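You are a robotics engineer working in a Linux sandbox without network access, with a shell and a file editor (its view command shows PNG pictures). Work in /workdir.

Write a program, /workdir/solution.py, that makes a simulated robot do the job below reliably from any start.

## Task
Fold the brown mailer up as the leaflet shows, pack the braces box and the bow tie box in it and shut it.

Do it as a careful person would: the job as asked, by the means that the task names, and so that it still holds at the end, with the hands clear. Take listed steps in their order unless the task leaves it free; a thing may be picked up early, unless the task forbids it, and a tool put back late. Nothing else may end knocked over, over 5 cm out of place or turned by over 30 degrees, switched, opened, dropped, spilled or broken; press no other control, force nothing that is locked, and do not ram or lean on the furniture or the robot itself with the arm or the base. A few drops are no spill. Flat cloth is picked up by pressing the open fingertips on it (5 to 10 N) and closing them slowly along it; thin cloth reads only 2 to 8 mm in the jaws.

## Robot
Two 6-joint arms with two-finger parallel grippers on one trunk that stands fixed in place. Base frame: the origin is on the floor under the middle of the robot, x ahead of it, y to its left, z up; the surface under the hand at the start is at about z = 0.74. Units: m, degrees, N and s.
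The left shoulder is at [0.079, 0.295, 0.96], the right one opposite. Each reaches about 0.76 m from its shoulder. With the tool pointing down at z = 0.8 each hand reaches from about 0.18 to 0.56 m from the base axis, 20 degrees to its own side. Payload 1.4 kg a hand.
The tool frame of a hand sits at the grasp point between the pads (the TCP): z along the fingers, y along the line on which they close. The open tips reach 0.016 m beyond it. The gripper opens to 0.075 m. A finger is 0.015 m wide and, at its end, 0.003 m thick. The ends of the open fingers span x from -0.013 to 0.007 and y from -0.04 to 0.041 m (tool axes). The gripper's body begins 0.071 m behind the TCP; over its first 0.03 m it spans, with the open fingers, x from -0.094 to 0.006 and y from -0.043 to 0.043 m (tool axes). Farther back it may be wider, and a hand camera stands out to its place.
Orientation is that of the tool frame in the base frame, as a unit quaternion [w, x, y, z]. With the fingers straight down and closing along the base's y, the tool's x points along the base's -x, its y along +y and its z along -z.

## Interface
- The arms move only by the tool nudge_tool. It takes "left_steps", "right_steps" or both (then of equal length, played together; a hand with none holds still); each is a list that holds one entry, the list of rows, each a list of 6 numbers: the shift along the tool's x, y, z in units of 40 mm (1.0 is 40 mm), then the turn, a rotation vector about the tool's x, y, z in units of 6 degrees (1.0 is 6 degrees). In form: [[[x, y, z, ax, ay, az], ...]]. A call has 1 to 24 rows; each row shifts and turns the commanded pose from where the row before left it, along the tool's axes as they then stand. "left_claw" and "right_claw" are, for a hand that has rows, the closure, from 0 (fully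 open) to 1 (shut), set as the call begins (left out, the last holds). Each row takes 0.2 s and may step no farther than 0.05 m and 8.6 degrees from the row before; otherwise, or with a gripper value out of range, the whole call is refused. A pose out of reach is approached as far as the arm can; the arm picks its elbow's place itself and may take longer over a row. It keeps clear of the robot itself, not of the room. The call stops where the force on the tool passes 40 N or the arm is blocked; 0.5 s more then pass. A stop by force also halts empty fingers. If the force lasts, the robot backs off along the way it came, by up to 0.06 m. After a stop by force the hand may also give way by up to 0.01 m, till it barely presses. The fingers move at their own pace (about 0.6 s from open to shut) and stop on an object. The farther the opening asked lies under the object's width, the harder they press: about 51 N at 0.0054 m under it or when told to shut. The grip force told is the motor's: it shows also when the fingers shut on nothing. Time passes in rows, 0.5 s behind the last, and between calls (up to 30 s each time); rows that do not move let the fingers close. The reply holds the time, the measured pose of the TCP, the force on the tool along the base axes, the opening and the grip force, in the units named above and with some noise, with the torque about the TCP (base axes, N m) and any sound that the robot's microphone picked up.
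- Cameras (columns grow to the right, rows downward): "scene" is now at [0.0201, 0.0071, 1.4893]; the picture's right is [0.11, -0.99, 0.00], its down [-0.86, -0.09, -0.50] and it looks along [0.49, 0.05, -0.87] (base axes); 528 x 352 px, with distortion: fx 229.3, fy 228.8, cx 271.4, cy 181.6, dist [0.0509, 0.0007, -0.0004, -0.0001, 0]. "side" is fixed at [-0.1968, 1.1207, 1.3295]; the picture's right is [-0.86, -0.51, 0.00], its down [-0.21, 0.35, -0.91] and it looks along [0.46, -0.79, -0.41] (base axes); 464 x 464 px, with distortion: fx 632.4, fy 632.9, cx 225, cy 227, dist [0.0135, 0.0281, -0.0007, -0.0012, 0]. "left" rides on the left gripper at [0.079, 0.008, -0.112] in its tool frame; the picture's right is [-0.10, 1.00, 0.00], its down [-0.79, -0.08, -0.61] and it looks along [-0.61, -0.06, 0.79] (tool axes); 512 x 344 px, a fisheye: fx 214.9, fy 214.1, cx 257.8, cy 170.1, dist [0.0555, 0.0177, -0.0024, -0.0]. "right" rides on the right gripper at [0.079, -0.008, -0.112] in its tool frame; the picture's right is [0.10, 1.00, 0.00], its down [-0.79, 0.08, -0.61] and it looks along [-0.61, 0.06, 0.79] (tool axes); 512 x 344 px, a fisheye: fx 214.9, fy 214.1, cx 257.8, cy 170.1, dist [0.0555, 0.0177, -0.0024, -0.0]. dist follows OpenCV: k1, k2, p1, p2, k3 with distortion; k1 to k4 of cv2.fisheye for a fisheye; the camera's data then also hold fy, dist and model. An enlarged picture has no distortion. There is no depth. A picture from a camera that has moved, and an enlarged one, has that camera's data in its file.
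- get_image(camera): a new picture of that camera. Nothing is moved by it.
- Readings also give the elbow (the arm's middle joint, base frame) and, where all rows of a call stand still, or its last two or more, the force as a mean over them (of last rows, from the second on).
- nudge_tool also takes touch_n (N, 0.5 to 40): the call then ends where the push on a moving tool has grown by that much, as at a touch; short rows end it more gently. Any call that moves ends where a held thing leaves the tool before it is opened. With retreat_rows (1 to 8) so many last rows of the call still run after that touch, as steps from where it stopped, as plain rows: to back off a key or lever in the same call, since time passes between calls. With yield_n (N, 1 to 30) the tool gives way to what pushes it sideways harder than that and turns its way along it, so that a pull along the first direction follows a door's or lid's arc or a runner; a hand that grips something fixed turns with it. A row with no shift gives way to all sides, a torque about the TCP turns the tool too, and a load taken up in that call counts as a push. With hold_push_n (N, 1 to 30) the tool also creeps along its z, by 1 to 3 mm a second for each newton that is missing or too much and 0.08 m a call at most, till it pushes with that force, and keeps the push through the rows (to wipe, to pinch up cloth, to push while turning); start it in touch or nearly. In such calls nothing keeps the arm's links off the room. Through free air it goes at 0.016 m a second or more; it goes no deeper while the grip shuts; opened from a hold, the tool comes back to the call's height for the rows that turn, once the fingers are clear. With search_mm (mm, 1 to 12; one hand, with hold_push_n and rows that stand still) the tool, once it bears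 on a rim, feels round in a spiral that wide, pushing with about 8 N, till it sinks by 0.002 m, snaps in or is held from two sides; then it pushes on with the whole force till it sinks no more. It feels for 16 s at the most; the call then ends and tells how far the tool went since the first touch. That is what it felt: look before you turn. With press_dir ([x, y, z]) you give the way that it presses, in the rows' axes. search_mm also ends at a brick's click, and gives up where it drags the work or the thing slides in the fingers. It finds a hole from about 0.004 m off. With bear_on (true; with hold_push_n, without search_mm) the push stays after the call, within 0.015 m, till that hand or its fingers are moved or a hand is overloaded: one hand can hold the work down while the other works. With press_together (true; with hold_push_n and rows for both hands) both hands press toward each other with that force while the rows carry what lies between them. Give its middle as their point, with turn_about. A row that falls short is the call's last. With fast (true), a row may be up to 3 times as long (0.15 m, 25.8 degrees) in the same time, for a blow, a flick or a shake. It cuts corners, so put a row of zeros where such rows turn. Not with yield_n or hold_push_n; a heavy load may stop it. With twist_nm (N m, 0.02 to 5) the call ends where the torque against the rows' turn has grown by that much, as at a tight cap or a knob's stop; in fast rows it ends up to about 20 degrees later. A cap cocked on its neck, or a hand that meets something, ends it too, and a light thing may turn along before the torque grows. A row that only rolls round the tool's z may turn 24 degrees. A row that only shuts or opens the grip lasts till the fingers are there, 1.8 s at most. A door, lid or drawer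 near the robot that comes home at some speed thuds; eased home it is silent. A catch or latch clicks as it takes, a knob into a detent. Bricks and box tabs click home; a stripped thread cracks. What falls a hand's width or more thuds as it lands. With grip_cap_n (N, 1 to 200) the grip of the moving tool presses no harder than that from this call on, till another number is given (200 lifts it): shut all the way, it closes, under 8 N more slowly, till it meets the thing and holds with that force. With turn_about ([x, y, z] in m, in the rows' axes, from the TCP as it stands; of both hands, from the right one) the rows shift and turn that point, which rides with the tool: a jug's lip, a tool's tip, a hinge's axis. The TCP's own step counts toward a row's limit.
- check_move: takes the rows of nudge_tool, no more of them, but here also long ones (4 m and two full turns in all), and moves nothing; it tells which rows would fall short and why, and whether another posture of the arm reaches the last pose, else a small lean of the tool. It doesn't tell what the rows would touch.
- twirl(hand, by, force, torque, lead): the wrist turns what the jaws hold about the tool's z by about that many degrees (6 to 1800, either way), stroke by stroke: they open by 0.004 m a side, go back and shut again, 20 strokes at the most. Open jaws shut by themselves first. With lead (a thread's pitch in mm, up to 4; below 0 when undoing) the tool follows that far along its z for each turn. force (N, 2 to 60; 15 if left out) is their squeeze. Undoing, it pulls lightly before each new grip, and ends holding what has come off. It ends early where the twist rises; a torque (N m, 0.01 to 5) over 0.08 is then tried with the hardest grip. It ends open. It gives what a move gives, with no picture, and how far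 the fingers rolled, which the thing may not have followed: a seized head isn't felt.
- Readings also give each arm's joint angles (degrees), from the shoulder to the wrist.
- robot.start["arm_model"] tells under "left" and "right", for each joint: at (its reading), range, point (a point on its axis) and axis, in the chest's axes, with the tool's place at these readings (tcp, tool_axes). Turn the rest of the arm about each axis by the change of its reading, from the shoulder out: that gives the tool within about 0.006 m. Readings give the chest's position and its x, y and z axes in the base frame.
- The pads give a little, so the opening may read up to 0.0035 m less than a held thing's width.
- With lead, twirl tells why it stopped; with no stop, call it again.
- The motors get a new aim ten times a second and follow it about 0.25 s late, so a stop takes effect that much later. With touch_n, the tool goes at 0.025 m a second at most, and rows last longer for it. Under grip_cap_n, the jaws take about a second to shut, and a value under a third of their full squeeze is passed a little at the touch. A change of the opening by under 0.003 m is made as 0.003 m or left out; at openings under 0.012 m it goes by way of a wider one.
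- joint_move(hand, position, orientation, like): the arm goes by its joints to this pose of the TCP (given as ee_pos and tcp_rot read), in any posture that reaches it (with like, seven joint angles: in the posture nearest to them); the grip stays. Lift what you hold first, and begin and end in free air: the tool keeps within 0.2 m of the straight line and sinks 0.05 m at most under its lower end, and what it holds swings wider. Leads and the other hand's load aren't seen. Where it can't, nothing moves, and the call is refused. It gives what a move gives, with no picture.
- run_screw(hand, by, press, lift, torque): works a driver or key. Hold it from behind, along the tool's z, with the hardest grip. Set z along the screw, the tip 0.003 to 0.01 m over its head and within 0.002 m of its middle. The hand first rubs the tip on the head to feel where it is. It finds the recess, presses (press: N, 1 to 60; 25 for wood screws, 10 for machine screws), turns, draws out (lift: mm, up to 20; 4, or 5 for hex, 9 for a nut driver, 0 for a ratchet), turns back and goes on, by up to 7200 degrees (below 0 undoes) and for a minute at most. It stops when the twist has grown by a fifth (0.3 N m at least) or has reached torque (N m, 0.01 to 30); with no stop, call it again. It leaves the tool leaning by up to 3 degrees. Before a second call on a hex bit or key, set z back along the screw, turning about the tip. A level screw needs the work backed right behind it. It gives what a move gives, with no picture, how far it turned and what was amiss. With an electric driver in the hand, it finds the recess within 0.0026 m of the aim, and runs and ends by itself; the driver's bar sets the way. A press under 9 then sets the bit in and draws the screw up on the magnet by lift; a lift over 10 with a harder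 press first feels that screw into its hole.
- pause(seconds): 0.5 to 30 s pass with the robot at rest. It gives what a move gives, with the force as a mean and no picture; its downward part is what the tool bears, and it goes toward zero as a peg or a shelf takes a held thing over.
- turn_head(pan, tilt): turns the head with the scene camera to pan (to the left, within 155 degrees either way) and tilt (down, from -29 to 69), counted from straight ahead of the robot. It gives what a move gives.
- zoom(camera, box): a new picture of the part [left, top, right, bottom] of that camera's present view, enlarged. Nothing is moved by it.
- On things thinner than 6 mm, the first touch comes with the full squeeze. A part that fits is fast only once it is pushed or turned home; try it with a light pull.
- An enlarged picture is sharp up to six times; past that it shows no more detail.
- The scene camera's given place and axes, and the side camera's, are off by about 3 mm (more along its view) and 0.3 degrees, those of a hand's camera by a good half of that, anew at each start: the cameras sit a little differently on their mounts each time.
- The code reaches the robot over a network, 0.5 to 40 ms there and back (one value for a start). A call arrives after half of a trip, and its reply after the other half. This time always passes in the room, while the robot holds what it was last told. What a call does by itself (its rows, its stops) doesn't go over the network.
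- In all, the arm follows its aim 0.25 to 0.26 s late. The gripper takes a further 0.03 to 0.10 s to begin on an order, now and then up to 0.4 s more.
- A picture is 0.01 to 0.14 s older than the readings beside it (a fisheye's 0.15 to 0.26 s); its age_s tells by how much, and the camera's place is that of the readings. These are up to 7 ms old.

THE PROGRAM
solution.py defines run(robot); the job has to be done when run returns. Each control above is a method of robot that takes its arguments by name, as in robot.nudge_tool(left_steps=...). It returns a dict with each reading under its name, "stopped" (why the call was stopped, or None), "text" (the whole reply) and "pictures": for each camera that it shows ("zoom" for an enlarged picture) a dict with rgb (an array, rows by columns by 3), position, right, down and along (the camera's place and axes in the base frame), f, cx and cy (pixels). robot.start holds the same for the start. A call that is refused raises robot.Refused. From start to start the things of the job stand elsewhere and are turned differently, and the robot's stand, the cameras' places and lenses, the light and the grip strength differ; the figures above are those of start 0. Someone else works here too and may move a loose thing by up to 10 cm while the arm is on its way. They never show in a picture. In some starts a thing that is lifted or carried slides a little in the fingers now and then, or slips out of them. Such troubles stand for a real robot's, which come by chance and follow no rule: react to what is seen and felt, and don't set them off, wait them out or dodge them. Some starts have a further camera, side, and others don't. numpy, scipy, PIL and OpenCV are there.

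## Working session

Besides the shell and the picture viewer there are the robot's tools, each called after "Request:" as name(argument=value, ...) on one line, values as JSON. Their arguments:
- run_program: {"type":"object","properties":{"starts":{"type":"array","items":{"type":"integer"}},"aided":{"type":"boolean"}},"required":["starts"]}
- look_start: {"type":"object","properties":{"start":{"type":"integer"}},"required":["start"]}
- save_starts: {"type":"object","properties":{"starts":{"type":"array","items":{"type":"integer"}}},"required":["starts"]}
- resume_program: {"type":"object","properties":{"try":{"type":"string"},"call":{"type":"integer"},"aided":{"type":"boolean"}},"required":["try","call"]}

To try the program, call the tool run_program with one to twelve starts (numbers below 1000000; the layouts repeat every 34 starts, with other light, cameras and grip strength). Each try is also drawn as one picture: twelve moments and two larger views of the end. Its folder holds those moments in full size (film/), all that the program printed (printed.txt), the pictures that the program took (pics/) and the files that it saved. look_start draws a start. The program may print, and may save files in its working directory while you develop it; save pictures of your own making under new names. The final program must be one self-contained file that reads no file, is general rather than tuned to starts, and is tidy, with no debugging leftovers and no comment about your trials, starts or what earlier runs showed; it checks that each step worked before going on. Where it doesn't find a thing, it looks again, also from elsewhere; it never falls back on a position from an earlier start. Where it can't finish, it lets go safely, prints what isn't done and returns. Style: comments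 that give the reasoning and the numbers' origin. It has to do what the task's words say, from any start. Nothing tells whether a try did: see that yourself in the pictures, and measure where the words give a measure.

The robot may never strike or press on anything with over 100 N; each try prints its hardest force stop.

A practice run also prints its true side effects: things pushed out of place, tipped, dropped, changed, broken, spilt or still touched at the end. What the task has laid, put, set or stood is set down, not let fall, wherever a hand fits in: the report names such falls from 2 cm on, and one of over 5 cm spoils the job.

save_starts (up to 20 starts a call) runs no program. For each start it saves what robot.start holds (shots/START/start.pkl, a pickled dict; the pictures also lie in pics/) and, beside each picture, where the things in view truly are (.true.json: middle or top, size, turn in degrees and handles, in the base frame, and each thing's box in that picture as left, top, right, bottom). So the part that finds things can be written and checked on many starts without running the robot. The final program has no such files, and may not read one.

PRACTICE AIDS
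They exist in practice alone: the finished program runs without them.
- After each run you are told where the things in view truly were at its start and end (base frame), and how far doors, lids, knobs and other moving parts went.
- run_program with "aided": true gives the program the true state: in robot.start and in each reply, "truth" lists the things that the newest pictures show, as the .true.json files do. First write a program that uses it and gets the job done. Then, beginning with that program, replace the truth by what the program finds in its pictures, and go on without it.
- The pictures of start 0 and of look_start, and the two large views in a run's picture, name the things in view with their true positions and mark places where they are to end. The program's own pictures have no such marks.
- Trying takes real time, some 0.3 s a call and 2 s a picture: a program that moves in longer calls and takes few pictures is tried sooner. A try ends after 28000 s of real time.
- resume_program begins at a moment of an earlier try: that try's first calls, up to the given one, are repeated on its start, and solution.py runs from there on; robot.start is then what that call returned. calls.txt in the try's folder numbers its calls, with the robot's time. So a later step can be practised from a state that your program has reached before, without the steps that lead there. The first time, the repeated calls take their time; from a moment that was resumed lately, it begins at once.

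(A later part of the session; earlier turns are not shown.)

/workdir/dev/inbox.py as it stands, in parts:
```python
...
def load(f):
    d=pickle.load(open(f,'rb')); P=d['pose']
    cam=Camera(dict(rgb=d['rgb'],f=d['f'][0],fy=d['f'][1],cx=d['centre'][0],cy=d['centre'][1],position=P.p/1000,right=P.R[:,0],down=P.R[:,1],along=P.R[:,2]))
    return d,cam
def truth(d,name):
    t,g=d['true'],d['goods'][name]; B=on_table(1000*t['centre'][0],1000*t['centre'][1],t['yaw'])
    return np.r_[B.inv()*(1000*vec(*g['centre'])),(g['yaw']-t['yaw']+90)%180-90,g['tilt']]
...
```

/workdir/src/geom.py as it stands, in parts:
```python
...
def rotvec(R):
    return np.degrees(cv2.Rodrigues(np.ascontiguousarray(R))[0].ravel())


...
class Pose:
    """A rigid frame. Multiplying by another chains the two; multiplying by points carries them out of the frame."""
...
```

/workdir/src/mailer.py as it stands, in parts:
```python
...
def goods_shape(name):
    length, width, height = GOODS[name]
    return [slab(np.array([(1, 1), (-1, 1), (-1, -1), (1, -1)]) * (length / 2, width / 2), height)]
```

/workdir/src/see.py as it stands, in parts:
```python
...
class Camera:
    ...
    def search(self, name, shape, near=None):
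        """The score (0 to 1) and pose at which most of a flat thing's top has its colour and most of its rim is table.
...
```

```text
truly, parts that move: brown mailer left inner wall turns from 90 (shut) to 0 (open) degrees: 0 at the start, 0 to 109.5 on the way, 98.1 at the end; brown mailer left wall top turns from 90 (shut) to 0 (open) degrees: 0 at the start, -0.1 to 98.7 on the way, 81.1 at the end; brown mailer left outer wall turns from 90 (shut) to 0 (open) degrees: -0 at the start, -0 to 90.4 on the way, 89.6 at the end; brown mailer left front ear turns from 90 (shut) to 0 (open) degrees: -0 at the start, -12 to 146.6 on the way, 89.5 at the end; brown mailer tuck flap turns from 90 (shut) to 0 (open) degrees: -0 at the start, -0 to 144.4 on the way, 88.4 at the end; brown mailer left back ear turns from 90 (shut) to 0 (open) degrees: 0 at the start, -48.3 to 140.5 on the way, 89.5 at the end; brown mailer front wall turns from 90 (shut) to 0 (open) degrees: 0 at the start, -0.2 to 143.9 on the way, 89.2 at the end; brown mailer left lid wing turns from 90 (shut) to 0 (open) degrees: 0 at the start, 0 to 157.9 on the way, 93.2 at the end

start 98: the program ran to its end; ended at 918 s after 598 calls; force stops 1, the hardest at 40 N; side effects: none; picture: runs/133_start98/film.png
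truly, at the start (base frame, m): brown mailer middle [0.419, 0.064, 0.741], turned -123.0 degrees; braces box middle [0.486, -0.277, 0.749], turned 100.0 degrees; brown mailer inside top [0.422, 0.062, 0.743], turned -123.0 degrees; bow tie box middle [0.347, 0.428, 0.749], turned -67.0 degrees; brown mailer left front ear middle [0.408, 0.207, 0.741], turned to -0.0 degrees (shut 90.0, open 0.0); brown mailer front wall middle [0.346, 0.111, 0.741], turned to 0.0 degrees (shut 90.0, open 0.0); brown mailer left outer wall middle [0.486, 0.169, 0.741], turned to -0.0 degrees (shut 90.0, open 0.0); brown mailer left wall top middle [0.504, 0.197, 0.741], turned to 0.0 degrees (shut 90.0, open 0.0); brown mailer right inner wall middle [0.315, -0.097, 0.741], turned to 0.0 degrees (shut 90.0, open 0.0); brown mailer right wall top middle [0.333, -0.069, 0.741], turned to 0.0 degrees (shut 90.0, open 0.0); brown mailer right front ear middle [0.284, 0.014, 0.741], turned to -0.0 degrees (shut 90.0, open 0.0); brown mailer left inner wall middle [0.522, 0.225, 0.741], turned to 0.0 degrees (shut 90.0, open 0.0); brown mailer right outer wall middle [0.352, -0.04, 0.741], turned to -0.0 degrees (shut 90.0, open 0.0); brown mailer left back ear middle [0.553, 0.115, 0.741], turned to 0.0 degrees (shut 90.0, open 0.0); brown mailer right back ear middle [0.429, -0.079, 0.741], turned to 0.0 degrees (shut 90.0, open 0.0); brown mailer back wall middle [0.492, 0.017, 0.741], turned to -0.0 degrees (shut 90.0, open 0.0)
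truly, at the end (base frame, m): brown mailer middle [0.375, -0.002, 0.741], turned -92.0 degrees; braces box middle [0.371, -0.005, 0.752], turned 88.0 degrees; bow tie box middle [0.374, 0.0, 0.77], turned -92.0 degrees; brown mailer right wall top middle [0.371, -0.092, 0.803], turned to 87.8 degrees (shut 90.0, open 0.0); brown mailer left wall top middle [0.378, 0.088, 0.803], turned to 82.3 degrees (shut 90.0, open 0.0); brown mailer right outer wall middle [0.371, -0.096, 0.772], turned to 89.5 degrees (shut 90.0, open 0.0); brown mailer left front ear middle [0.346, 0.089, 0.771], turned to 89.5 degrees (shut 90.0, open 0.0); brown mailer right inner wall middle [0.371, -0.089, 0.773], turned to 91.5 degrees (shut 90.0, open 0.0); brown mailer left outer wall middle [0.378, 0.091, 0.772], turned to 89.6 degrees (shut 90.0, open 0.0); brown mailer right lid wing middle [0.372, -0.083, 0.778], turned to 93.7 degrees (shut 90.0, open 0.0); brown mailer left inner wall middle [0.378, 0.084, 0.773], turned to 96.9 degrees (shut 90.0, open 0.0); brown mailer left lid wing middle [0.378, 0.078, 0.778], turned to 93.2 degrees (shut 90.0, open 0.0); brown mailer left back ear middle [0.409, 0.087, 0.77], turned to 89.5 degrees (shut 90.0, open 0.0)
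truly, parts that move: brown mailer left front ear turns from 90 (shut) to 0 (open) degrees: -0 at the start, -7.4 to 144.8 on the way, 89.5 at the end; brown mailer front wall turns from 90 (shut) to 0 (open) degrees: 0 at the start, 0 to 141.5 on the way, 89.2 at the end; brown mailer left outer wall turns from 90 (shut) to 0 (open) degrees: -0 at the start, -0 to 90.4 on the way, 89.6 at the end; brown mailer left wall top turns from 90 (shut) to 0 (open) degrees: 0 at the start, -0.1 to 98.7 on the way, 82.3 at the end; brown mailer right inner wall turns from 90 (shut) to 0 (open) degrees: 0 at the start, -2 to 109.4 on the way, 91.5 at the end; brown mailer right wall top turns from 90 (shut) to 0 (open) degrees: 0 at the start, -0.1 to 98.4 on the way, 87.8 at the end; brown mailer right front ear turns from 90 (shut) to 0 (open) degrees: -0 at the start, -13.7 to 150.2 on the way, 89.5 at the end; brown mailer left inner wall turns from 90 (shut) to 0 (open) degrees: 0 at the start, 0 to 109.8 on the way, 96.9 at the end

start 99: the program ran to its end; ended at 973 s after 650 calls; force stops 1, the hardest at 40 N; side effects: none; picture: runs/133_start99/film.png
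truly, at the start (base frame, m): brown mailer middle [0.484, -0.001, 0.741], turned 48.0 degrees; braces box middle [0.537, -0.365, 0.749], turned 27.0 degrees; brown mailer inside top [0.481, 0.001, 0.743], turned 48.0 degrees; bow tie box middle [0.558, 0.281, 0.749], turned 30.0 degrees; brown mailer left inner wall middle [0.356, -0.143, 0.741], turned to 0.0 degrees (shut 90.0, open 0.0); brown mailer left wall top middle [0.378, -0.119, 0.741], turned to 0.0 degrees (shut 90.0, open 0.0); brown mailer left outer wall middle [0.401, -0.093, 0.741], turned to -0.0 degrees (shut 90.0, open 0.0); brown mailer left front ear middle [0.471, -0.144, 0.741], turned to -0.0 degrees (shut 90.0, open 0.0); brown mailer left back ear middle [0.343, -0.029, 0.741], turned to 0.0 degrees (shut 90.0, open 0.0); brown mailer front wall middle [0.548, -0.059, 0.741], turned to 0.0 degrees (shut 90.0, open 0.0); brown mailer left lid wing middle [0.285, 0.037, 0.741], turned to 0.0 degrees (shut 90.0, open 0.0); brown mailer back wall middle [0.419, 0.057, 0.741], turned to -0.0 degrees (shut 90.0, open 0.0); brown mailer lid middle [0.356, 0.114, 0.741], turned to -0.0 degrees (shut 90.0, open 0.0); brown mailer right front ear middle [0.625, 0.027, 0.741], turned to -0.0 degrees (shut 90.0, open 0.0); brown mailer right outer wall middle [0.567, 0.091, 0.741], turned to -0.0 degrees (shut 90.0, open 0.0); brown mailer tuck flap middle [0.295, 0.169, 0.741], turned to -0.0 degrees (shut 90.0, open 0.0)
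truly, at the end (base frame, m): brown mailer middle [0.382, 0.0, 0.741], turned -91.0 degrees; braces box middle [0.381, -0.001, 0.752], turned 89.0 degrees; brown mailer inside top [0.386, 0.0, 0.743], turned -91.0 degrees; bow tie box middle [0.38, 0.002, 0.77], turned -92.0 degrees; brown mailer right wall top middle [0.38, -0.09, 0.803], turned to 83.0 degrees (shut 90.0, open 0.0); brown mailer left wall top middle [0.384, 0.09, 0.803], turned to 80.9 degrees (shut 90.0, open 0.0); brown mailer right front ear middle [0.348, -0.089, 0.771], turned to 89.5 degrees (shut 90.0, open 0.0); brown mailer right outer wall middle [0.38, -0.093, 0.772], turned to 89.6 degrees (shut 90.0, open 0.0); brown mailer left front ear middle [0.352, 0.091, 0.771], turned to 89.5 degrees (shut 90.0, open 0.0); brown mailer left outer wall middle [0.384, 0.094, 0.772], turned to 89.6 degrees (shut 90.0, open 0.0); brown mailer right inner wall middle [0.38, -0.086, 0.773], turned to 96.3 degrees (shut 90.0, open 0.0); brown mailer right lid wing middle [0.381, -0.081, 0.778], turned to 92.4 degrees (shut 90.0, open 0.0); brown mailer left inner wall middle [0.384, 0.087, 0.774], turned to 98.4 degrees (shut 90.0, open 0.0); brown mailer right back ear middle [0.411, -0.091, 0.77], turned to 89.5 degrees (shut 90.0, open 0.0); brown mailer left lid wing middle [0.385, 0.081, 0.778], turned to 93.8 degrees (shut 90.0, open 0.0); brown mailer left back ear middle [0.415, 0.09, 0.77], turned to 89.5 degrees (shut 90.0, open 0.0)
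truly, parts that move: brown mailer left inner wall turns from 90 (shut) to 0 (open) degrees: 0 at the start, 0 to 109.3 on the way, 98.4 at the end; brown mailer left wall top turns from 90 (shut) to 0 (open) degrees: 0 at the start, 0 to 99.3 on the way, 80.9 at the end; brown mailer left outer wall turns from 90 (shut) to 0 (open) degrees: -0 at the start, -0 to 90.4 on the way, 89.6 at the end; brown mailer left front ear turns from 90 (shut) to 0 (open) degrees: -0 at the start, -18.8 to 144.6 on the way, 89.5 at the end; brown mailer left back ear turns from 90 (shut) to 0 (open) degrees: 0 at the start, -49 to 138.3 on the way, 89.5 at the end; brown mailer front wall turns from 90 (shut) to 0 (open) degrees: 0 at the start, 0 to 146 on the way, 89.2 at the end; brown mailer left lid wing turns from 90 (shut) to 0 (open) degrees: 0 at the start, 0 to 158.6 on the way, 93.8 at the end; brown mailer back wall turns from 90 (shut) to 0 (open) degrees: -0 at the start, -0.2 to 154 on the way, 91.2 at the end

start 100: the program ran to its end; ended at 953 s after 603 calls; force stops 0; side effects: none; picture: runs/133_start100/film.png
truly, at the start (base frame, m): brown mailer middle [0.472, 0.026, 0.741], turned -132.0 degrees; braces box middle [0.518, -0.405, 0.749], turned 131.0 degrees; brown mailer inside top [0.475, 0.024, 0.743], turned -132.0 degrees; bow tie box middle [0.622, 0.286, 0.749], turned -94.0 degrees; brown mailer left front ear middle [0.485, 0.169, 0.741], turned to -0.0 degrees (shut 90.0, open 0.0)
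truly, at the end (base frame, m): brown mailer middle [0.383, 0.002, 0.741], turned -92.0 degrees; braces box middle [0.381, -0.001, 0.752], turned -91.0 degrees; brown mailer inside top [0.387, 0.002, 0.743], turned -92.0 degrees; bow tie box middle [0.382, 0.004, 0.77], turned 88.0 degrees; brown mailer left wall top middle [0.385, 0.093, 0.803], turned to 89.1 degrees (shut 90.0, open 0.0); brown mailer left front ear middle [0.353, 0.093, 0.771], turned to 89.5 degrees (shut 90.0, open 0.0); brown mailer right wall top middle [0.38, -0.088, 0.803], turned to 82.7 degrees (shut 90.0, open 0.0); brown mailer left outer wall middle [0.385, 0.096, 0.772], turned to 89.5 degrees (shut 90.0, open 0.0); brown mailer left inner wall middle [0.385, 0.089, 0.773], turned to 90.2 degrees (shut 90.0, open 0.0); brown mailer left lid wing middle [0.385, 0.083, 0.778], turned to 93.7 degrees (shut 90.0, open 0.0); brown mailer right front ear middle [0.349, -0.087, 0.771], turned to 89.5 degrees (shut 90.0, open 0.0); brown mailer left back ear middle [0.416, 0.092, 0.77], turned to 89.5 degrees (shut 90.0, open 0.0); brown mailer right outer wall middle [0.38, -0.091, 0.772], turned to 89.6 degrees (shut 90.0, open 0.0); brown mailer right inner wall middle [0.38, -0.084, 0.773], turned to 96.6 degrees (shut 90.0, open 0.0); brown mailer right lid wing middle [0.381, -0.078, 0.778], turned to 93.1 degrees (shut 90.0, open 0.0)
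truly, parts that move: brown mailer left front ear turns from 90 (shut) to 0 (open) degrees: -0 at the start, -14.1 to 145.1 on the way, 89.5 at the end; brown mailer right inner wall turns from 90 (shut) to 0 (open) degrees: 0 at the start, -1.8 to 109.2 on the way, 96.6 at the end; brown mailer right outer wall turns from 90 (shut) to 0 (open) degrees: -0 at the start, -0.2 to 90.4 on the way, 89.6 at the end; brown mailer right front ear turns from 90 (shut) to 0 (open) degrees: -0 at the start, -22.3 to 148.4 on the way, 89.5 at the end; brown mailer front wall turns from 90 (shut) to 0 (open) degrees: 0 at the start, 0 to 144.6 on the way, 89.3 at the end; brown mailer right wall top turns from 90 (shut) to 0 (open) degrees: 0 at the start, -0.1 to 98.8 on the way, 82.7 at the end; brown mailer right back ear turns from 90 (shut) to 0 (open) degrees: 0 at the start, -49.3 to 137.9 on the way, 89.5 at the end; brown mailer back wall turns from 90 (shut) to 0 (open) degrees: -0 at the start, -0.2 to 153.4 on the way, 91.1 at the end

start 101: the program ran to its end; ended at 1005 s after 650 calls; force stops 2, the hardest at 40 N; side effects: none; picture: runs/133_start101/film.png
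truly, at the start (base frame, m): brown mailer middle [0.35, -0.066, 0.741], turned -94.0 degrees; braces box middle [0.349, -0.449, 0.749], turned 81.0 degrees; brown mailer inside top [0.354, -0.066, 0.743], turned -94.0 degrees; bow tie box middle [0.418, 0.261, 0.749], turned -157.0 degrees; brown mailer left front ear middle [0.273, 0.055, 0.741], turned to -0.0 degrees (shut 90.0, open 0.0); brown mailer right wall top middle [0.338, -0.223, 0.741], turned to 0.0 degrees (shut 90.0, open 0.0); brown mailer right inner wall middle [0.336, -0.256, 0.741], turned to 0.0 degrees (shut 90.0, open 0.0); brown mailer right outer wall middle [0.341, -0.189, 0.741], turned to -0.0 degrees (shut 90.0, open 0.0); brown mailer front wall middle [0.263, -0.059, 0.741], turned to -0.0 degrees (shut 90.0, open 0.0); brown mailer left outer wall middle [0.359, 0.058, 0.741], turned to -0.0 degrees (shut 90.0, open 0.0); brown mailer right front ear middle [0.256, -0.174, 0.741], turned to -0.0 degrees (shut 90.0, open 0.0); brown mailer left wall top middle [0.362, 0.092, 0.741], turned to 0.0 degrees (shut 90.0, open 0.0); brown mailer left inner wall middle [0.364, 0.125, 0.741], turned to 0.0 degrees (shut 90.0, open 0.0); brown mailer right back ear middle [0.427, -0.187, 0.741], turned to 0.0 degrees (shut 90.0, open 0.0); brown mailer left back ear middle [0.444, 0.042, 0.741], turned to 0.0 degrees (shut 90.0, open 0.0); brown mailer back wall middle [0.437, -0.072, 0.741], turned to -0.0 degrees (shut 90.0, open 0.0)
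truly, at the end (base frame, m): brown mailer middle [0.37, -0.001, 0.741], turned -91.0 degrees; braces box middle [0.369, -0.002, 0.752], turned 88.0 degrees; brown mailer inside top [0.374, -0.001, 0.743], turned -91.0 degrees; bow tie box middle [0.372, 0.0, 0.77], turned 89.0 degrees; brown mailer right wall top middle [0.368, -0.091, 0.803], turned to 88.5 degrees (shut 90.0, open 0.0); brown mailer left wall top middle [0.372, 0.089, 0.803], turned to 90.1 degrees (shut 90.0, open 0.0); brown mailer right front ear middle [0.336, -0.09, 0.771], turned to 89.5 degrees (shut 90.0, open 0.0); brown mailer right outer wall middle [0.368, -0.094, 0.772], turned to 89.5 degrees (shut 90.0, open 0.0); brown mailer left front ear middle [0.34, 0.09, 0.771], turned to 89.5 degrees (shut 90.0, open 0.0); brown mailer left outer wall middle [0.372, 0.093, 0.772], turned to 89.5 degrees (shut 90.0, open 0.0); brown mailer right inner wall middle [0.368, -0.087, 0.773], turned to 90.8 degrees (shut 90.0, open 0.0); brown mailer right lid wing middle [0.369, -0.082, 0.778], turned to 93.2 degrees (shut 90.0, open 0.0); brown mailer left inner wall middle [0.372, 0.086, 0.773], turned to 89.3 degrees (shut 90.0, open 0.0); brown mailer right back ear middle [0.399, -0.092, 0.77], turned to 89.5 degrees (shut 90.0, open 0.0); brown mailer left lid wing middle [0.373, 0.08, 0.778], turned to 93.0 degrees (shut 90.0, open 0.0); brown mailer left back ear middle [0.403, 0.089, 0.77], turned to 89.5 degrees (shut 90.0, open 0.0)
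truly, parts that move: brown mailer left front ear turns from 90 (shut) to 0 (open) degrees: -0 at the start, -19.6 to 147.9 on the way, 89.5 at the end; brown mailer right wall top turns from 90 (shut) to 0 (open) degrees: 0 at the start, -0.2 to 99 on the way, 88.5 at the end; brown mailer right inner wall turns from 90 (shut) to 0 (open) degrees: 0 at the start, -2.5 to 109.4 on the way, 90.8 at the end; brown mailer right outer wall turns from 90 (shut) to 0 (open) degrees: -0 at the start, -0.2 to 90.4 on the way, 89.5 at the end; brown mailer front wall turns from 90 (shut) to 0 (open) degrees: -0 at the start, -0 to 146.3 on the way, 89.2 at the end; brown mailer left outer wall turns from 90 (shut) to 0 (open) degrees: -0 at the start, -0 to 90.4 on the way, 89.5 at the end; brown mailer right front ear turns from 90 (shut) to 0 (open) degrees: -0 at the start, -27.3 to 147.9 on the way, 89.5 at the end; brown mailer left wall top turns from 90 (shut) to 0 (open) degrees: 0 at the start, -0.1 to 99.4 on the way, 90.1 at the end

start 102: the program ran to its end; ended at 974 s after 643 calls; force stops 1, the hardest at 40 N; side effects: none; picture: runs/133_start102/film.png
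truly, at the start (base frame, m): brown mailer middle [0.463, 0.097, 0.741], turned -152.0 degrees; braces box middle [0.426, -0.34, 0.749], turned 78.0 degrees; brown mailer inside top [0.464, 0.094, 0.743], turned -152.0 degrees; bow tie box middle [0.433, 0.474, 0.749], turned 112.0 degrees; brown mailer right back ear middle [0.401, -0.032, 0.741], turned to 0.0 degrees (shut 90.0, open 0.0); brown mailer right inner wall middle [0.294, 0.008, 0.741], turned to 0.0 degrees (shut 90.0, open 0.0); brown mailer right wall top middle [0.323, 0.024, 0.741], turned to 0.0 degrees (shut 90.0, open 0.0); brown mailer right lid wing middle [0.451, -0.104, 0.741], turned to 0.0 degrees (shut 90.0, open 0.0); brown mailer right outer wall middle [0.353, 0.04, 0.741], turned to -0.0 degrees (shut 90.0, open 0.0); brown mailer right front ear middle [0.321, 0.12, 0.741], turned to -0.0 degrees (shut 90.0, open 0.0); brown mailer front wall middle [0.422, 0.174, 0.741], turned to 0.0 degrees (shut 90.0, open 0.0); brown mailer back wall middle [0.503, 0.02, 0.741], turned to -0.0 degrees (shut 90.0, open 0.0); brown mailer lid middle [0.543, -0.055, 0.741], turned to -0.0 degrees (shut 90.0, open 0.0); brown mailer left front ear middle [0.524, 0.227, 0.741], turned to -0.0 degrees (shut 90.0, open 0.0); brown mailer tuck flap middle [0.581, -0.127, 0.741], turned to -0.0 degrees (shut 90.0, open 0.0); brown mailer left outer wall middle [0.572, 0.155, 0.741], turned to -0.0 degrees (shut 90.0, open 0.0)
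truly, at the end (base frame, m): brown mailer middle [0.375, -0.004, 0.741], turned -91.0 degrees; braces box middle [0.373, -0.006, 0.752], turned 89.0 degrees; brown mailer inside top [0.379, -0.004, 0.743], turned -91.0 degrees; bow tie box middle [0.375, -0.006, 0.77], turned 89.0 degrees; brown mailer right wall top middle [0.374, -0.094, 0.802], turned to 90.9 degrees (shut 90.0, open 0.0); brown mailer left wall top middle [0.376, 0.087, 0.802], turned to 91.5 degrees (shut 90.0, open 0.0); brown mailer right front ear middle [0.342, -0.093, 0.771], turned to 89.5 degrees (shut 90.0, open 0.0); brown mailer right outer wall middle [0.374, -0.097, 0.772], turned to 89.5 degrees (shut 90.0, open 0.0); brown mailer left front ear middle [0.345, 0.087, 0.771], turned to 89.5 degrees (shut 90.0, open 0.0); brown mailer right inner wall middle [0.374, -0.09, 0.772], turned to 88.4 degrees (shut 90.0, open 0.0); brown mailer left outer wall middle [0.377, 0.09, 0.772], turned to 89.6 degrees (shut 90.0, open 0.0); brown mailer right lid wing middle [0.374, -0.084, 0.778], turned to 93.0 degrees (shut 90.0, open 0.0); brown mailer right back ear middle [0.405, -0.094, 0.77], turned to 89.5 degrees (shut 90.0, open 0.0); brown mailer left inner wall middle [0.376, 0.083, 0.772], turned to 87.8 degrees (shut 90.0, open 0.0); brown mailer left lid wing middle [0.377, 0.077, 0.778], turned to 92.3 degrees (shut 90.0, open 0.0); brown mailer left back ear middle [0.407, 0.086, 0.77], turned to 89.5 degrees (shut 90.0, open 0.0)
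truly, parts that move: brown mailer right back ear turns from 90 (shut) to 0 (open) degrees: 0 at the start, -50.4 to 136.4 on the way, 89.5 at the end; brown mailer right inner wall turns from 90 (shut) to 0 (open) degrees: 0 at the start, -1.9 to 109.6 on the way, 88.4 at the end; brown mailer right wall top turns from 90 (shut) to 0 (open) degrees: 0 at the start, 0 to 98.1 on the way, 90.9 at the end; brown mailer right lid wing turns from 90 (shut) to 0 (open) degrees: 0 at the start, 0 to 157.6 on the way, 93 at the end; brown mailer right outer wall turns from 90 (shut) to 0 (open) degrees: -0 at the start, -0.2 to 90.4 on the way, 89.5 at the end; brown mailer right front ear turns from 90 (shut) to 0 (open) degrees: -0 at the start, -27.6 to 146.7 on the way, 89.5 at the end; brown mailer front wall turns from 90 (shut) to 0 (open) degrees: 0 at the start, 0 to 146.4 on the way, 89.2 at the end; brown mailer back wall turns from 90 (shut) to 0 (open) degrees: -0 at the start, -0.3 to 153.7 on the way, 91.2 at the end

start 103: the program ran to its end; ended at 1004 s after 659 calls; force stops 0; side effects: none; picture: runs/133_start103/film.png
truly, at the start (base frame, m): brown mailer middle [0.502, -0.087, 0.741], turned 58.0 degrees; braces box middle [0.561, -0.458, 0.749], turned 61.0 degrees; brown mailer inside top [0.499, -0.084, 0.743], turned 58.0 degrees; bow tie box middle [0.417, 0.412, 0.749], turned -70.0 degrees; brown mailer left inner wall middle [0.401, -0.249, 0.741], turned to 0.0 degrees (shut 90.0, open 0.0); brown mailer left wall top middle [0.419, -0.221, 0.741], turned to 0.0 degrees (shut 90.0, open 0.0); brown mailer right lid wing middle [0.41, 0.093, 0.741], turned to 0.0 degrees (shut 90.0, open 0.0)
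truly, at the end (base frame, m): brown mailer middle [0.376, -0.011, 0.741], turned -93.0 degrees; braces box middle [0.376, -0.01, 0.752], turned 87.0 degrees; brown mailer inside top [0.38, -0.011, 0.743], turned -93.0 degrees; bow tie box middle [0.374, -0.009, 0.77], turned -93.0 degrees; brown mailer right wall top middle [0.372, -0.101, 0.803], turned to 85.0 degrees (shut 90.0, open 0.0); brown mailer left wall top middle [0.381, 0.079, 0.803], turned to 89.0 degrees (shut 90.0, open 0.0); brown mailer right front ear middle [0.34, -0.1, 0.771], turned to 89.5 degrees (shut 90.0, open 0.0); brown mailer right outer wall middle [0.372, -0.105, 0.772], turned to 89.6 degrees (shut 90.0, open 0.0); brown mailer left front ear middle [0.349, 0.08, 0.771], turned to 89.5 degrees (shut 90.0, open 0.0); brown mailer left outer wall middle [0.381, 0.082, 0.772], turned to 89.5 degrees (shut 90.0, open 0.0); brown mailer right inner wall middle [0.372, -0.098, 0.773], turned to 94.3 degrees (shut 90.0, open 0.0); brown mailer right lid wing middle [0.373, -0.092, 0.778], turned to 92.9 degrees (shut 90.0, open 0.0); brown mailer left inner wall middle [0.38, 0.075, 0.773], turned to 90.3 degrees (shut 90.0, open 0.0); brown mailer left lid wing middle [0.381, 0.07, 0.778], turned to 92.6 degrees (shut 90.0, open 0.0); brown mailer right back ear middle [0.403, -0.103, 0.77], turned to 89.5 degrees (shut 90.0, open 0.0); brown mailer left back ear middle [0.411, 0.077, 0.77], turned to 89.5 degrees (shut 90.0, open 0.0)
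truly, parts that move: brown mailer left inner wall turns from 90 (shut) to 0 (open) degrees: 0 at the start, 0 to 109.4 on the way, 90.3 at the end; brown mailer left wall top turns from 90 (shut) to 0 (open) degrees: 0 at the start, -0.1 to 98.8 on the way, 89 at the end; brown mailer right lid wing turns from 90 (shut) to 0 (open) degrees: 0 at the start, 0 to 157.5 on the way, 92.9 at the end; brown mailer left outer wall turns from 90 (shut) to 0 (open) degrees: -0 at the start, -0.1 to 90.4 on the way, 89.5 at the end; brown mailer left front ear turns from 90 (shut) to 0 (open) degrees: -0 at the start, -7.4 to 147.6 on the way, 89.5 at the end; brown mailer left back ear turns from 90 (shut) to 0 (open) degrees: 0 at the start, -49.7 to 138.1 on the way, 89.5 at the end; brown mailer back wall turns from 90 (shut) to 0 (open) degrees: -0 at the start, -0.4 to 154.2 on the way, 91.2 at the end; brown mailer right back ear turns from 90 (shut) to 0 (open) degrees: 0 at the start, -52.1 to 137 on the way, 89.5 at the end

start 104: the program ran to its end; ended at 958 s after 629 calls; force stops 1, the hardest at 40 N; side effects: none; picture: runs/133_start104/film.png
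truly, at the start (base frame, m): brown mailer middle [0.448, -0.141, 0.741], turned -82.0 degrees; braces box middle [0.497, -0.549, 0.749], turned -20.0 degrees; brown mailer inside top [0.452, -0.141, 0.743], turned -82.0 degrees; bow tie box middle [0.565, 0.263, 0.749], turned -151.0 degrees; brown mailer right front ear middle [0.38, -0.268, 0.741], turned to -0.0 degrees (shut 90.0, open 0.0); brown mailer right inner wall middle [0.476, -0.33, 0.741], turned to 0.0 degrees (shut 90.0, open 0.0); brown mailer left inner wall middle [0.42, 0.048, 0.741], turned to 0.0 degrees (shut 90.0, open 0.0); brown mailer right wall top middle [0.471, -0.298, 0.741], turned to 0.0 degrees (shut 90.0, open 0.0)
truly, at the end (base frame, m): brown mailer middle [0.381, 0.0, 0.741], turned -91.0 degrees; braces box middle [0.379, 0.0, 0.752], turned 90.0 degrees; brown mailer inside top [0.385, 0.0, 0.743], turned -91.0 degrees; bow tie box middle [0.379, 0.001, 0.77], turned 89.0 degrees; brown mailer right wall top middle [0.379, -0.09, 0.803], turned to 83.9 degrees (shut 90.0, open 0.0); brown mailer left wall top middle [0.382, 0.09, 0.803], turned to 89.5 degrees (shut 90.0, open 0.0); brown mailer right front ear middle [0.348, -0.09, 0.771], turned to 89.5 degrees (shut 90.0, open 0.0); brown mailer right outer wall middle [0.379, -0.093, 0.772], turned to 89.6 degrees (shut 90.0, open 0.0); brown mailer left front ear middle [0.35, 0.091, 0.771], turned to 89.5 degrees (shut 90.0, open 0.0); brown mailer left outer wall middle [0.382, 0.094, 0.772], turned to 89.5 degrees (shut 90.0, open 0.0); brown mailer right inner wall middle [0.38, -0.086, 0.773], turned to 95.4 degrees (shut 90.0, open 0.0); brown mailer right lid wing middle [0.38, -0.081, 0.778], turned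 to 92.3 degrees (shut 90.0, open 0.0); brown mailer left inner wall middle [0.382, 0.087, 0.773], turned to 89.8 degrees (shut 90.0, open 0.0); brown mailer left lid wing middle [0.382, 0.081, 0.778], turned to 93.8 degrees (shut 90.0, open 0.0); brown mailer left back ear middle [0.413, 0.09, 0.77], turned to 89.5 degrees (shut 90.0, open 0.0)
truly, parts that move: brown mailer right front ear turns from 90 (shut) to 0 (open) degrees: -0 at the start, -10.8 to 151.5 on the way, 89.5 at the end; brown mailer right inner wall turns from 90 (shut) to 0 (open) degrees: 0 at the start, -2 to 109.6 on the way, 95.4 at the end; brown mailer left inner wall turns from 90 (shut) to 0 (open) degrees: 0 at the start, 0 to 109.4 on the way, 89.8 at the end; brown mailer right wall top turns from 90 (shut) to 0 (open) degrees: 0 at the start, 0 to 94.1 on the way, 83.9 at the end; brown mailer right outer wall turns from 90 (shut) to 0 (open) degrees: -0 at the start, -0.3 to 90.4 on the way, 89.6 at the end; brown mailer front wall turns from 90 (shut) to 0 (open) degrees: 0 at the start, 0 to 140 on the way, 89.2 at the end; brown mailer right back ear turns from 90 (shut) to 0 (open) degrees: 0 at the start, -50.3 to 137.1 on the way, 89.5 at the end; brown mailer left back ear turns from 90 (shut) to 0 (open) degrees: 0 at the start, -47.5 to 138.1 on the way, 89.5 at the end

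start 105: the program ran to its end; ended at 938 s after 626 calls; force stops 0; side effects: none; picture: runs/133_start105/film.png
truly, at the start (base frame, m): brown mailer middle [0.405, 0.004, 0.741], turned -142.0 degrees; braces box middle [0.326, -0.359, 0.749], turned 177.0 degrees; brown mailer inside top [0.408, 0.001, 0.743], turned -142.0 degrees; bow tie box middle [0.437, 0.364, 0.749], turned 86.0 degrees; brown mailer front wall middle [0.352, 0.072, 0.741], turned to 0.0 degrees (shut 90.0, open 0.0); brown mailer right front ear middle [0.262, 0.001, 0.741], turned to -0.0 degrees (shut 90.0, open 0.0); brown mailer left front ear middle [0.443, 0.142, 0.741], turned to -0.0 degrees (shut 90.0, open 0.0); brown mailer right inner wall middle [0.255, -0.114, 0.741], turned to 0.0 degrees (shut 90.0, open 0.0); brown mailer right wall top middle [0.281, -0.093, 0.741], turned to 0.0 degrees (shut 90.0, open 0.0); brown mailer right outer wall middle [0.307, -0.072, 0.741], turned to -0.0 degrees (shut 90.0, open 0.0); brown mailer left outer wall middle [0.503, 0.08, 0.741], turned to -0.0 degrees (shut 90.0, open 0.0); brown mailer right back ear middle [0.367, -0.134, 0.741], turned to 0.0 degrees (shut 90.0, open 0.0); brown mailer left wall top middle [0.53, 0.101, 0.741], turned to 0.0 degrees (shut 90.0, open 0.0); brown mailer back wall middle [0.459, -0.065, 0.741], turned to -0.0 degrees (shut 90.0, open 0.0); brown mailer left inner wall middle [0.556, 0.122, 0.741], turned to 0.0 degrees (shut 90.0, open 0.0); brown mailer left back ear middle [0.548, 0.007, 0.741], turned to 0.0 degrees (shut 90.0, open 0.0)
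truly, at the end (base frame, m): brown mailer middle [0.382, 0.0, 0.741], turned -90.0 degrees; braces box middle [0.38, -0.002, 0.752], turned -90.0 degrees; brown mailer inside top [0.386, 0.0, 0.743], turned -90.0 degrees; bow tie box middle [0.382, 0.0, 0.77], turned -90.0 degrees; brown mailer right wall top middle [0.382, -0.091, 0.803], turned to 81.7 degrees (shut 90.0, open 0.0); brown mailer left wall top middle [0.382, 0.09, 0.802], turned to 91.1 degrees (shut 90.0, open 0.0); brown mailer right front ear middle [0.35, -0.09, 0.771], turned to 89.5 degrees (shut 90.0, open 0.0); brown mailer right outer wall middle [0.382, -0.094, 0.772], turned to 89.6 degrees (shut 90.0, open 0.0); brown mailer left front ear middle [0.351, 0.09, 0.771], turned to 89.5 degrees (shut 90.0, open 0.0); brown mailer left outer wall middle [0.382, 0.093, 0.772], turned to 89.6 degrees (shut 90.0, open 0.0); brown mailer right inner wall middle [0.382, -0.087, 0.773], turned to 97.6 degrees (shut 90.0, open 0.0); brown mailer right lid wing middle [0.383, -0.081, 0.778], turned to 94.1 degrees (shut 90.0, open 0.0); brown mailer left inner wall middle [0.382, 0.086, 0.772], turned to 88.2 degrees (shut 90.0, open 0.0); brown mailer right back ear middle [0.413, -0.091, 0.77], turned to 89.5 degrees (shut 90.0, open 0.0); brown mailer left lid wing middle [0.383, 0.08, 0.778], turned to 93.2 degrees (shut 90.0, open 0.0); brown mailer left back ear middle [0.413, 0.09, 0.77], turned to 89.5 degrees (shut 90.0, open 0.0)
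truly, parts that move: brown mailer front wall turns from 90 (shut) to 0 (open) degrees: 0 at the start, 0 to 146.5 on the way, 89.2 at the end; brown mailer right front ear turns from 90 (shut) to 0 (open) degrees: -0 at the start, -27.6 to 149.5 on the way, 89.5 at the end; brown mailer left front ear turns from 90 (shut) to 0 (open) degrees: -0 at the start, -19.9 to 149.5 on the way, 89.5 at the end; brown mailer right inner wall turns from 90 (shut) to 0 (open) degrees: 0 at the start, -1.8 to 112.4 on the way, 97.6 at the end; brown mailer right wall top turns from 90 (shut) to 0 (open) degrees: 0 at the start, 0 to 96.8 on the way, 81.7 at the end; brown mailer right outer wall turns from 90 (shut) to 0 (open) degrees: -0 at the start, -0.2 to 90.4 on the way, 89.6 at the end; brown mailer left outer wall turns from 90 (shut) to 0 (open) degrees: -0 at the start, -0 to 90.4 on the way, 89.6 at the end; brown mailer right back ear turns from 90 (shut) to 0 (open) degrees: 0 at the start, -50.3 to 136.1 on the way, 89.5 at the end

start 106: the program ran to its end; ended at 981 s after 634 calls; force stops 2, the hardest at 40 N; side effects: none; picture: runs/133_start106/film.png
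truly, at the start (base frame, m): brown mailer middle [0.361, 0.025, 0.741], turned 43.0 degrees; braces box middle [0.407, -0.316, 0.749], turned 21.0 degrees; brown mailer inside top [0.358, 0.028, 0.743], turned 43.0 degrees; bow tie box middle [0.456, 0.374, 0.749], turned 10.0 degrees; brown mailer left front ear middle [0.334, -0.116, 0.741], turned to -0.0 degrees (shut 90.0, open 0.0); brown mailer left outer wall middle [0.27, -0.059, 0.741], turned to -0.0 degrees (shut 90.0, open 0.0); brown mailer left wall top middle [0.245, -0.082, 0.741], turned to 0.0 degrees (shut 90.0, open 0.0); brown mailer left inner wall middle [0.22, -0.104, 0.741], turned to 0.0 degrees (shut 90.0, open 0.0); brown mailer lid middle [0.245, 0.152, 0.741], turned to -0.0 degrees (shut 90.0, open 0.0); brown mailer back wall middle [0.302, 0.089, 0.741], turned to -0.0 degrees (shut 90.0, open 0.0); brown mailer front wall middle [0.42, -0.039, 0.741], turned to 0.0 degrees (shut 90.0, open 0.0); brown mailer right lid wing middle [0.321, 0.223, 0.741], turned to 0.0 degrees (shut 90.0, open 0.0); brown mailer right back ear middle [0.388, 0.166, 0.741], turned to 0.0 degrees (shut 90.0, open 0.0); brown mailer left back ear middle [0.219, 0.011, 0.741], turned to 0.0 degrees (shut 90.0, open 0.0); brown mailer tuck flap middle [0.189, 0.212, 0.741], turned to -0.0 degrees (shut 90.0, open 0.0); brown mailer left lid wing middle [0.167, 0.082, 0.741], turned to 0.0 degrees (shut 90.0, open 0.0)
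truly, at the end (base frame, m): brown mailer middle [0.375, 0.007, 0.741], turned -92.0 degrees; braces box middle [0.372, 0.005, 0.752], turned 89.0 degrees; brown mailer inside top [0.379, 0.007, 0.743], turned -92.0 degrees; bow tie box middle [0.373, 0.009, 0.77], turned -91.0 degrees; brown mailer left wall top middle [0.378, 0.097, 0.803], turned to 88.7 degrees (shut 90.0, open 0.0); brown mailer left front ear middle [0.346, 0.098, 0.771], turned to 89.5 degrees (shut 90.0, open 0.0); brown mailer left outer wall middle [0.378, 0.1, 0.772], turned to 89.5 degrees (shut 90.0, open 0.0); brown mailer right wall top middle [0.373, -0.083, 0.803], turned to 90.4 degrees (shut 90.0, open 0.0); brown mailer left inner wall middle [0.378, 0.093, 0.773], turned to 90.6 degrees (shut 90.0, open 0.0); brown mailer left lid wing middle [0.378, 0.087, 0.778], turned to 93.8 degrees (shut 90.0, open 0.0); brown mailer left back ear middle [0.408, 0.096, 0.77], turned to 89.5 degrees (shut 90.0, open 0.0); brown mailer right front ear middle [0.341, -0.082, 0.771], turned to 89.5 degrees (shut 90.0, open 0.0); brown mailer right outer wall middle [0.373, -0.087, 0.772], turned to 89.5 degrees (shut 90.0, open 0.0); brown mailer right inner wall middle [0.373, -0.079, 0.772], turned to 88.9 degrees (shut 90.0, open 0.0); brown mailer right lid wing middle [0.374, -0.074, 0.778], turned to 93.0 degrees (shut 90.0, open 0.0); brown mailer right back ear middle [0.404, -0.084, 0.77], turned to 89.5 degrees (shut 90.0, open 0.0)
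truly, parts that move: brown mailer left front ear turns from 90 (shut) to 0 (open) degrees: -0 at the start, -6.6 to 147.7 on the way, 89.5 at the end; brown mailer left outer wall turns from 90 (shut) to 0 (open) degrees: -0 at the start, -0 to 90.4 on the way, 89.5 at the end; brown mailer left wall top turns from 90 (shut) to 0 (open) degrees: 0 at the start, -0.1 to 99.1 on the way, 88.7 at the end; brown mailer left inner wall turns from 90 (shut) to 0 (open) degrees: 0 at the start, 0 to 109.8 on the way, 90.6 at the end; brown mailer lid turns from 90 (shut) to 0 (open) degrees: -0 at the start, -74.9 to 91.2 on the way, 91.2 at the end; brown mailer back wall turns from 90 (shut) to 0 (open) degrees: -0 at the start, -0.2 to 153.6 on the way, 91.2 at the end; brown mailer front wall turns from 90 (shut) to 0 (open) degrees: 0 at the start, 0 to 141.6 on the way, 89.2 at the end; brown mailer right lid wing turns from 90 (shut) to 0 (open) degrees: 0 at the start, 0 to 157.6 on the way, 93 at the end
```

```bash
cd /workdir && W=130 dev/S 133 'TROUBLE|  end|down False|not there|gap 0'
```

```text
[95] close call 639 t 990  
  TROUBLE stopped in row 8 (left hand): the force on the tool passed its limit at 40 N (the readings are from after the stop); the
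  end [377,1,0 y-91 t0] B=91 lid=91 tuck=88 rw=92 lw=93 F=89
[96] close call 593 t 930  
  end [374,7,0 y-93 t0] B=91 lid=91 tuck=88 rw=92 lw=94 F=89
[97] close call 649 t 986  
  end [374,-3,0 y-90 t0] B=91 lid=91 tuck=88 rw=94 lw=93 F=89
[98] close call 598 t 918  
  end [375,-2,0 y-92 t0] B=91 lid=91 tuck=88 rw=94 lw=93 F=89
[99] close call 650 t 973  
  end [382,0,0 y-91 t0] B=91 lid=91 tuck=88 rw=92 lw=94 F=89
[100] close call 603 t 953  
  end [383,2,0 y-92 t0] B=91 lid=91 tuck=88 rw=93 lw=94 F=89
[101] close call 650 t 1005  
  end [370,-1,0 y-91 t0] B=91 lid=91 tuck=88 rw=93 lw=93 F=89
[102] close call 643 t 974  
  gap 0.0
  end [375,-4,0 y-91 t0] B=91 lid=91 tuck=88 rw=93 lw=92 F=89
[103] close call 659 t 1004  
  end [376,-11,0 y-93 t0] B=91 lid=91 tuck=89 rw=93 lw=93 F=89
[104] close call 629 t 958  
  end [381,0,0 y-91 t0] B=91 lid=91 tuck=88 rw=92 lw=94 F=89
[105] close call 626 t 938  
  end [382,0,0 y-90 t0] B=91 lid=91 tuck=88 rw=94 lw=93 F=89
[106] close call 634 t 981  
  end [375,7,0 y-92 t0] B=91 lid=91 tuck=88 rw=93 lw=94 F=89
```

```bash
cd /workdir && grep -B4 -A3 TROUBLE runs/133_start95/log.txt | cut -c1-330; cat > dev/inbox2.py <<'E'
import sys,glob; sys.path[:0]=['/workdir/dev']
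from inbox import *
D=[]
for f in sorted(glob.glob('/workdir/runs/1[23]*_*/d_*.pkl')):
    if not re.search('runs/(127|128|129|130|131|132)',f): continue
    d,cam=load(f); name='bow tie box' if re.search('runs/(131|127)',f) else 'braces box'
    if not d['goods'][name] or d['angles'].get('lid',0)>-20: continue
    t=truth(d,name)
    if abs(t[0])<=145: D.append((name,d,cam,t))
def variant(z0,rule):
    E={}
    for name,d,cam,t in D:
        box=d['box']; half=GOODS[name][0]/2
        def lying(x,y,yaw,tilt):
            if rule=='reach': tilt*=abs(x)+half>88
            if rule=='geo':
                room=abs(abs(x)-90.5)-4.5; low=STACK[name]*(abs(x)<90.5); tilt=0
                if room<half-2:
                    for _ in range(4): tilt=np.degrees(np.arctan2(RIM-low,room+half*cos(tilt)))
                tilt*=np.sign(x*(abs(x)-90.5))
            z=STACK[name]*(abs(x)<90.5)+half*abs(sin(tilt))
            return box*Pose((x,y,z),rot((0,tilt,0))@rot(yaw*UP))
        top=[np.maximum(goods_shape(name)[0],(-np.inf,-np.inf,z0))]
        P=cam.fit(name,top,product(range(-140,141,20),(-20,0,20),[0],(-35,0,35)),lying)
        r=rotvec(box.R.T@P.R); e=np.r_[box.inv()*(P*(0,0,9)),r[2],abs(r[1])]-t
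        E.setdefault((name[:3],'flat' if t[4]<5 else 'in' if abs(t[0])<90 else 'out'),[]).append(e)
    print(z0,rule)
    for n,e in sorted(E.items()): e=np.array(e); print('  ',*n,len(e),e.min(0).round().astype(int),e.max(0).round().astype(int))
for z0,rule in ((12,'reach'),(6,'reach'),(6,'geo'),(12,'geo')): variant(z0,rule)
E
python3 dev/inbox2.py
```

```text
  track [440.5   9.3 -89.8] [443,13,1 y-90 t0]  
  hold [16.8 15.6 -7.8] [-0.6  0.7 25.5]
   ~~ 279 nudge_tool [ 7. -3.  0.] 0.0 bend:195/achieve:182/fold_front:222
   >> 279 stopped in row 8 (left hand): the force on the tool passed its limit a []
  TROUBLE stopped in row 8 (left hand): the force on the tool passed its limit at 40 N (the readings are from after the stop); the commanded pose is now the measured one ['fold_front:222', 'go:40']
   ~~ 289 nudge_tool [-6. -3.  0.] 0.0 bend:195/achieve:185/clear_hands:152
  track [447.6   3.8 -90. ] [444,7,0 y-90 t0]  F=57/75 lfe=3/1 rfe=0/-3
  locate braces box 0.91 [ 348. -500.  740.]
12 reach
   bow flat 22 [-2 -6  0 -1  0] [ 1  1  9  5 10]
   bow in 6 [ -3  -2  -9  -1 -10] [ 2  3 -1  6 -3]
   bow out 3 [-5 -7 -3 -3 -5] [20  0 22  1  6]
   bra flat 75 [-1  1  0 -2  0] [1 4 0 2 0]
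   bra in 14 [-5  3 -4 -1 -6] [ 4  7 -2  1 -3]
   bra out 16 [-5  4 -4 -5 -6] [ 6  8 -2  5 -4]
6 reach
   bow flat 22 [-1  0  0 -1  0] [1 2 0 2 0]
   bow in 6 [-2 -2  0 -2  0] [1 0 3 1 4]
   bow out 3 [ -3  -4  -1 -14  -2] [20  0 23  1 12]
   bra flat 75 [-1  2  0 -2  0] [2 7 0 1 0]
   bra in 14 [-3  2 -2 -2 -3] [ 2  5 -1  2 -1]
   bra out 16 [-3  1 -2 -2 -3] [ 3  5 -1  2 -1]
6 geo
   bow flat 22 [-2 -9  0 -1  0] [ 1  2 20 12 22]
   bow in 6 [-2 -2  0 -1  0] [1 0 1 1 1]
   bow out 3 [-2 -3  1 -6  1] [ 7 -1  1  2  9]
   bra flat 75 [-1  2  0 -2  0] [2 7 0 1 0]
   bra in 14 [-2  0  0 -3  0] [2 5 1 4 1]
   bra out 16 [-1 -1 -1 -2 -1] [1 2 1 2 2]
12 geo
   bow flat 22 [ -1 -11   0  -1   0] [ 1  1 20 11 22]
   bow in 6 [-3 -4  0 -1  0] [ 1 -2  1  2  2]
   bow out 3 [ -2 -14   1 -12   2] [18 -2  7  3 13]
   bra flat 75 [-1  1  0 -2  0] [1 4 0 2 0]
   bra in 14 [-2  0  0 -2  0] [2 4 1 3 1]
   bra out 16 [-1 -1 -1 -2 -1] [1 2 1 2 1]
```

```bash
cd /workdir && sed -i "s/^for z0,rule in .*/for z0,rule in ((7,'reach'),(9,'reach')): variant(z0,rule)/" dev/inbox2.py && python3 dev/inbox2.py; sed -n '/TROUBLE/,/== front/p' runs/133_start95/log.txt | cut -c1-150 | grep -v locate; grep -E '^ *(277|278|279|280) ' runs/133_start95/calls.txt | cut -c1-160
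```

```text
7 reach
   bow flat 22 [-1  0  0 -1  0] [1 2 0 2 0]
   bow in 6 [-2 -2 -1 -1 -1] [1 0 2 1 3]
   bow out 3 [ -4  -3  -1 -12  -2] [20  0 23  1 11]
   bra flat 75 [-1  2  0 -2  0] [2 6 0 1 0]
   bra in 14 [-3  3 -3 -2 -4] [ 3  6 -1  2 -1]
   bra out 16 [-4  2 -2 -3 -3] [ 4  5 -1  3 -2]
9 reach
   bow flat 22 [-1 -1  0 -1  0] [1 2 0 2 0]
   bow in 6 [-2 -2 -1 -2 -2] [2 0 2 0 3]
   bow out 3 [-4 -3 -2 -7 -3] [20  0 22  2  9]
   bra flat 75 [-1  2  0 -2  0] [1 6 0 2 0]
   bra in 14 [-4  3 -3 -1 -5] [ 4  6 -1  1 -3]
   bra out 16 [-4  3 -3 -3 -4] [ 4  6 -1  3 -3]
  TROUBLE stopped in row 8 (left hand): the force on the tool passed its limit at 40 N (the readings are from after the stop); the commanded pose is n
   ~~ 289 nudge_tool [-6. -3.  0.] 0.0 bend:195/achieve:185/clear_hands:152
  track [447.6   3.8 -90. ] [444,7,0 y-90 t0]  F=57/75 lfe=3/1 rfe=0/-3
  hold [16.7 15.9 -8.9] [-0.6  0.5 25.1]
  bent [ 64.2 -24.6  24.6] [-8.5  8.3 29.7] [445,7,0 y-90 t0] F=148 lfe=-24 rfe=-33
  track [442.    3.5 -90.1] [445,7,0 y-90 t0]  F=87/88 lfe=-9/-11 rfe=-15/-17
== front call 311 t 436
277 365.0 s nudge_tool
278 370.4 s nudge_tool
279 372.7 s nudge_tool
280 375.3 s nudge_tool
```

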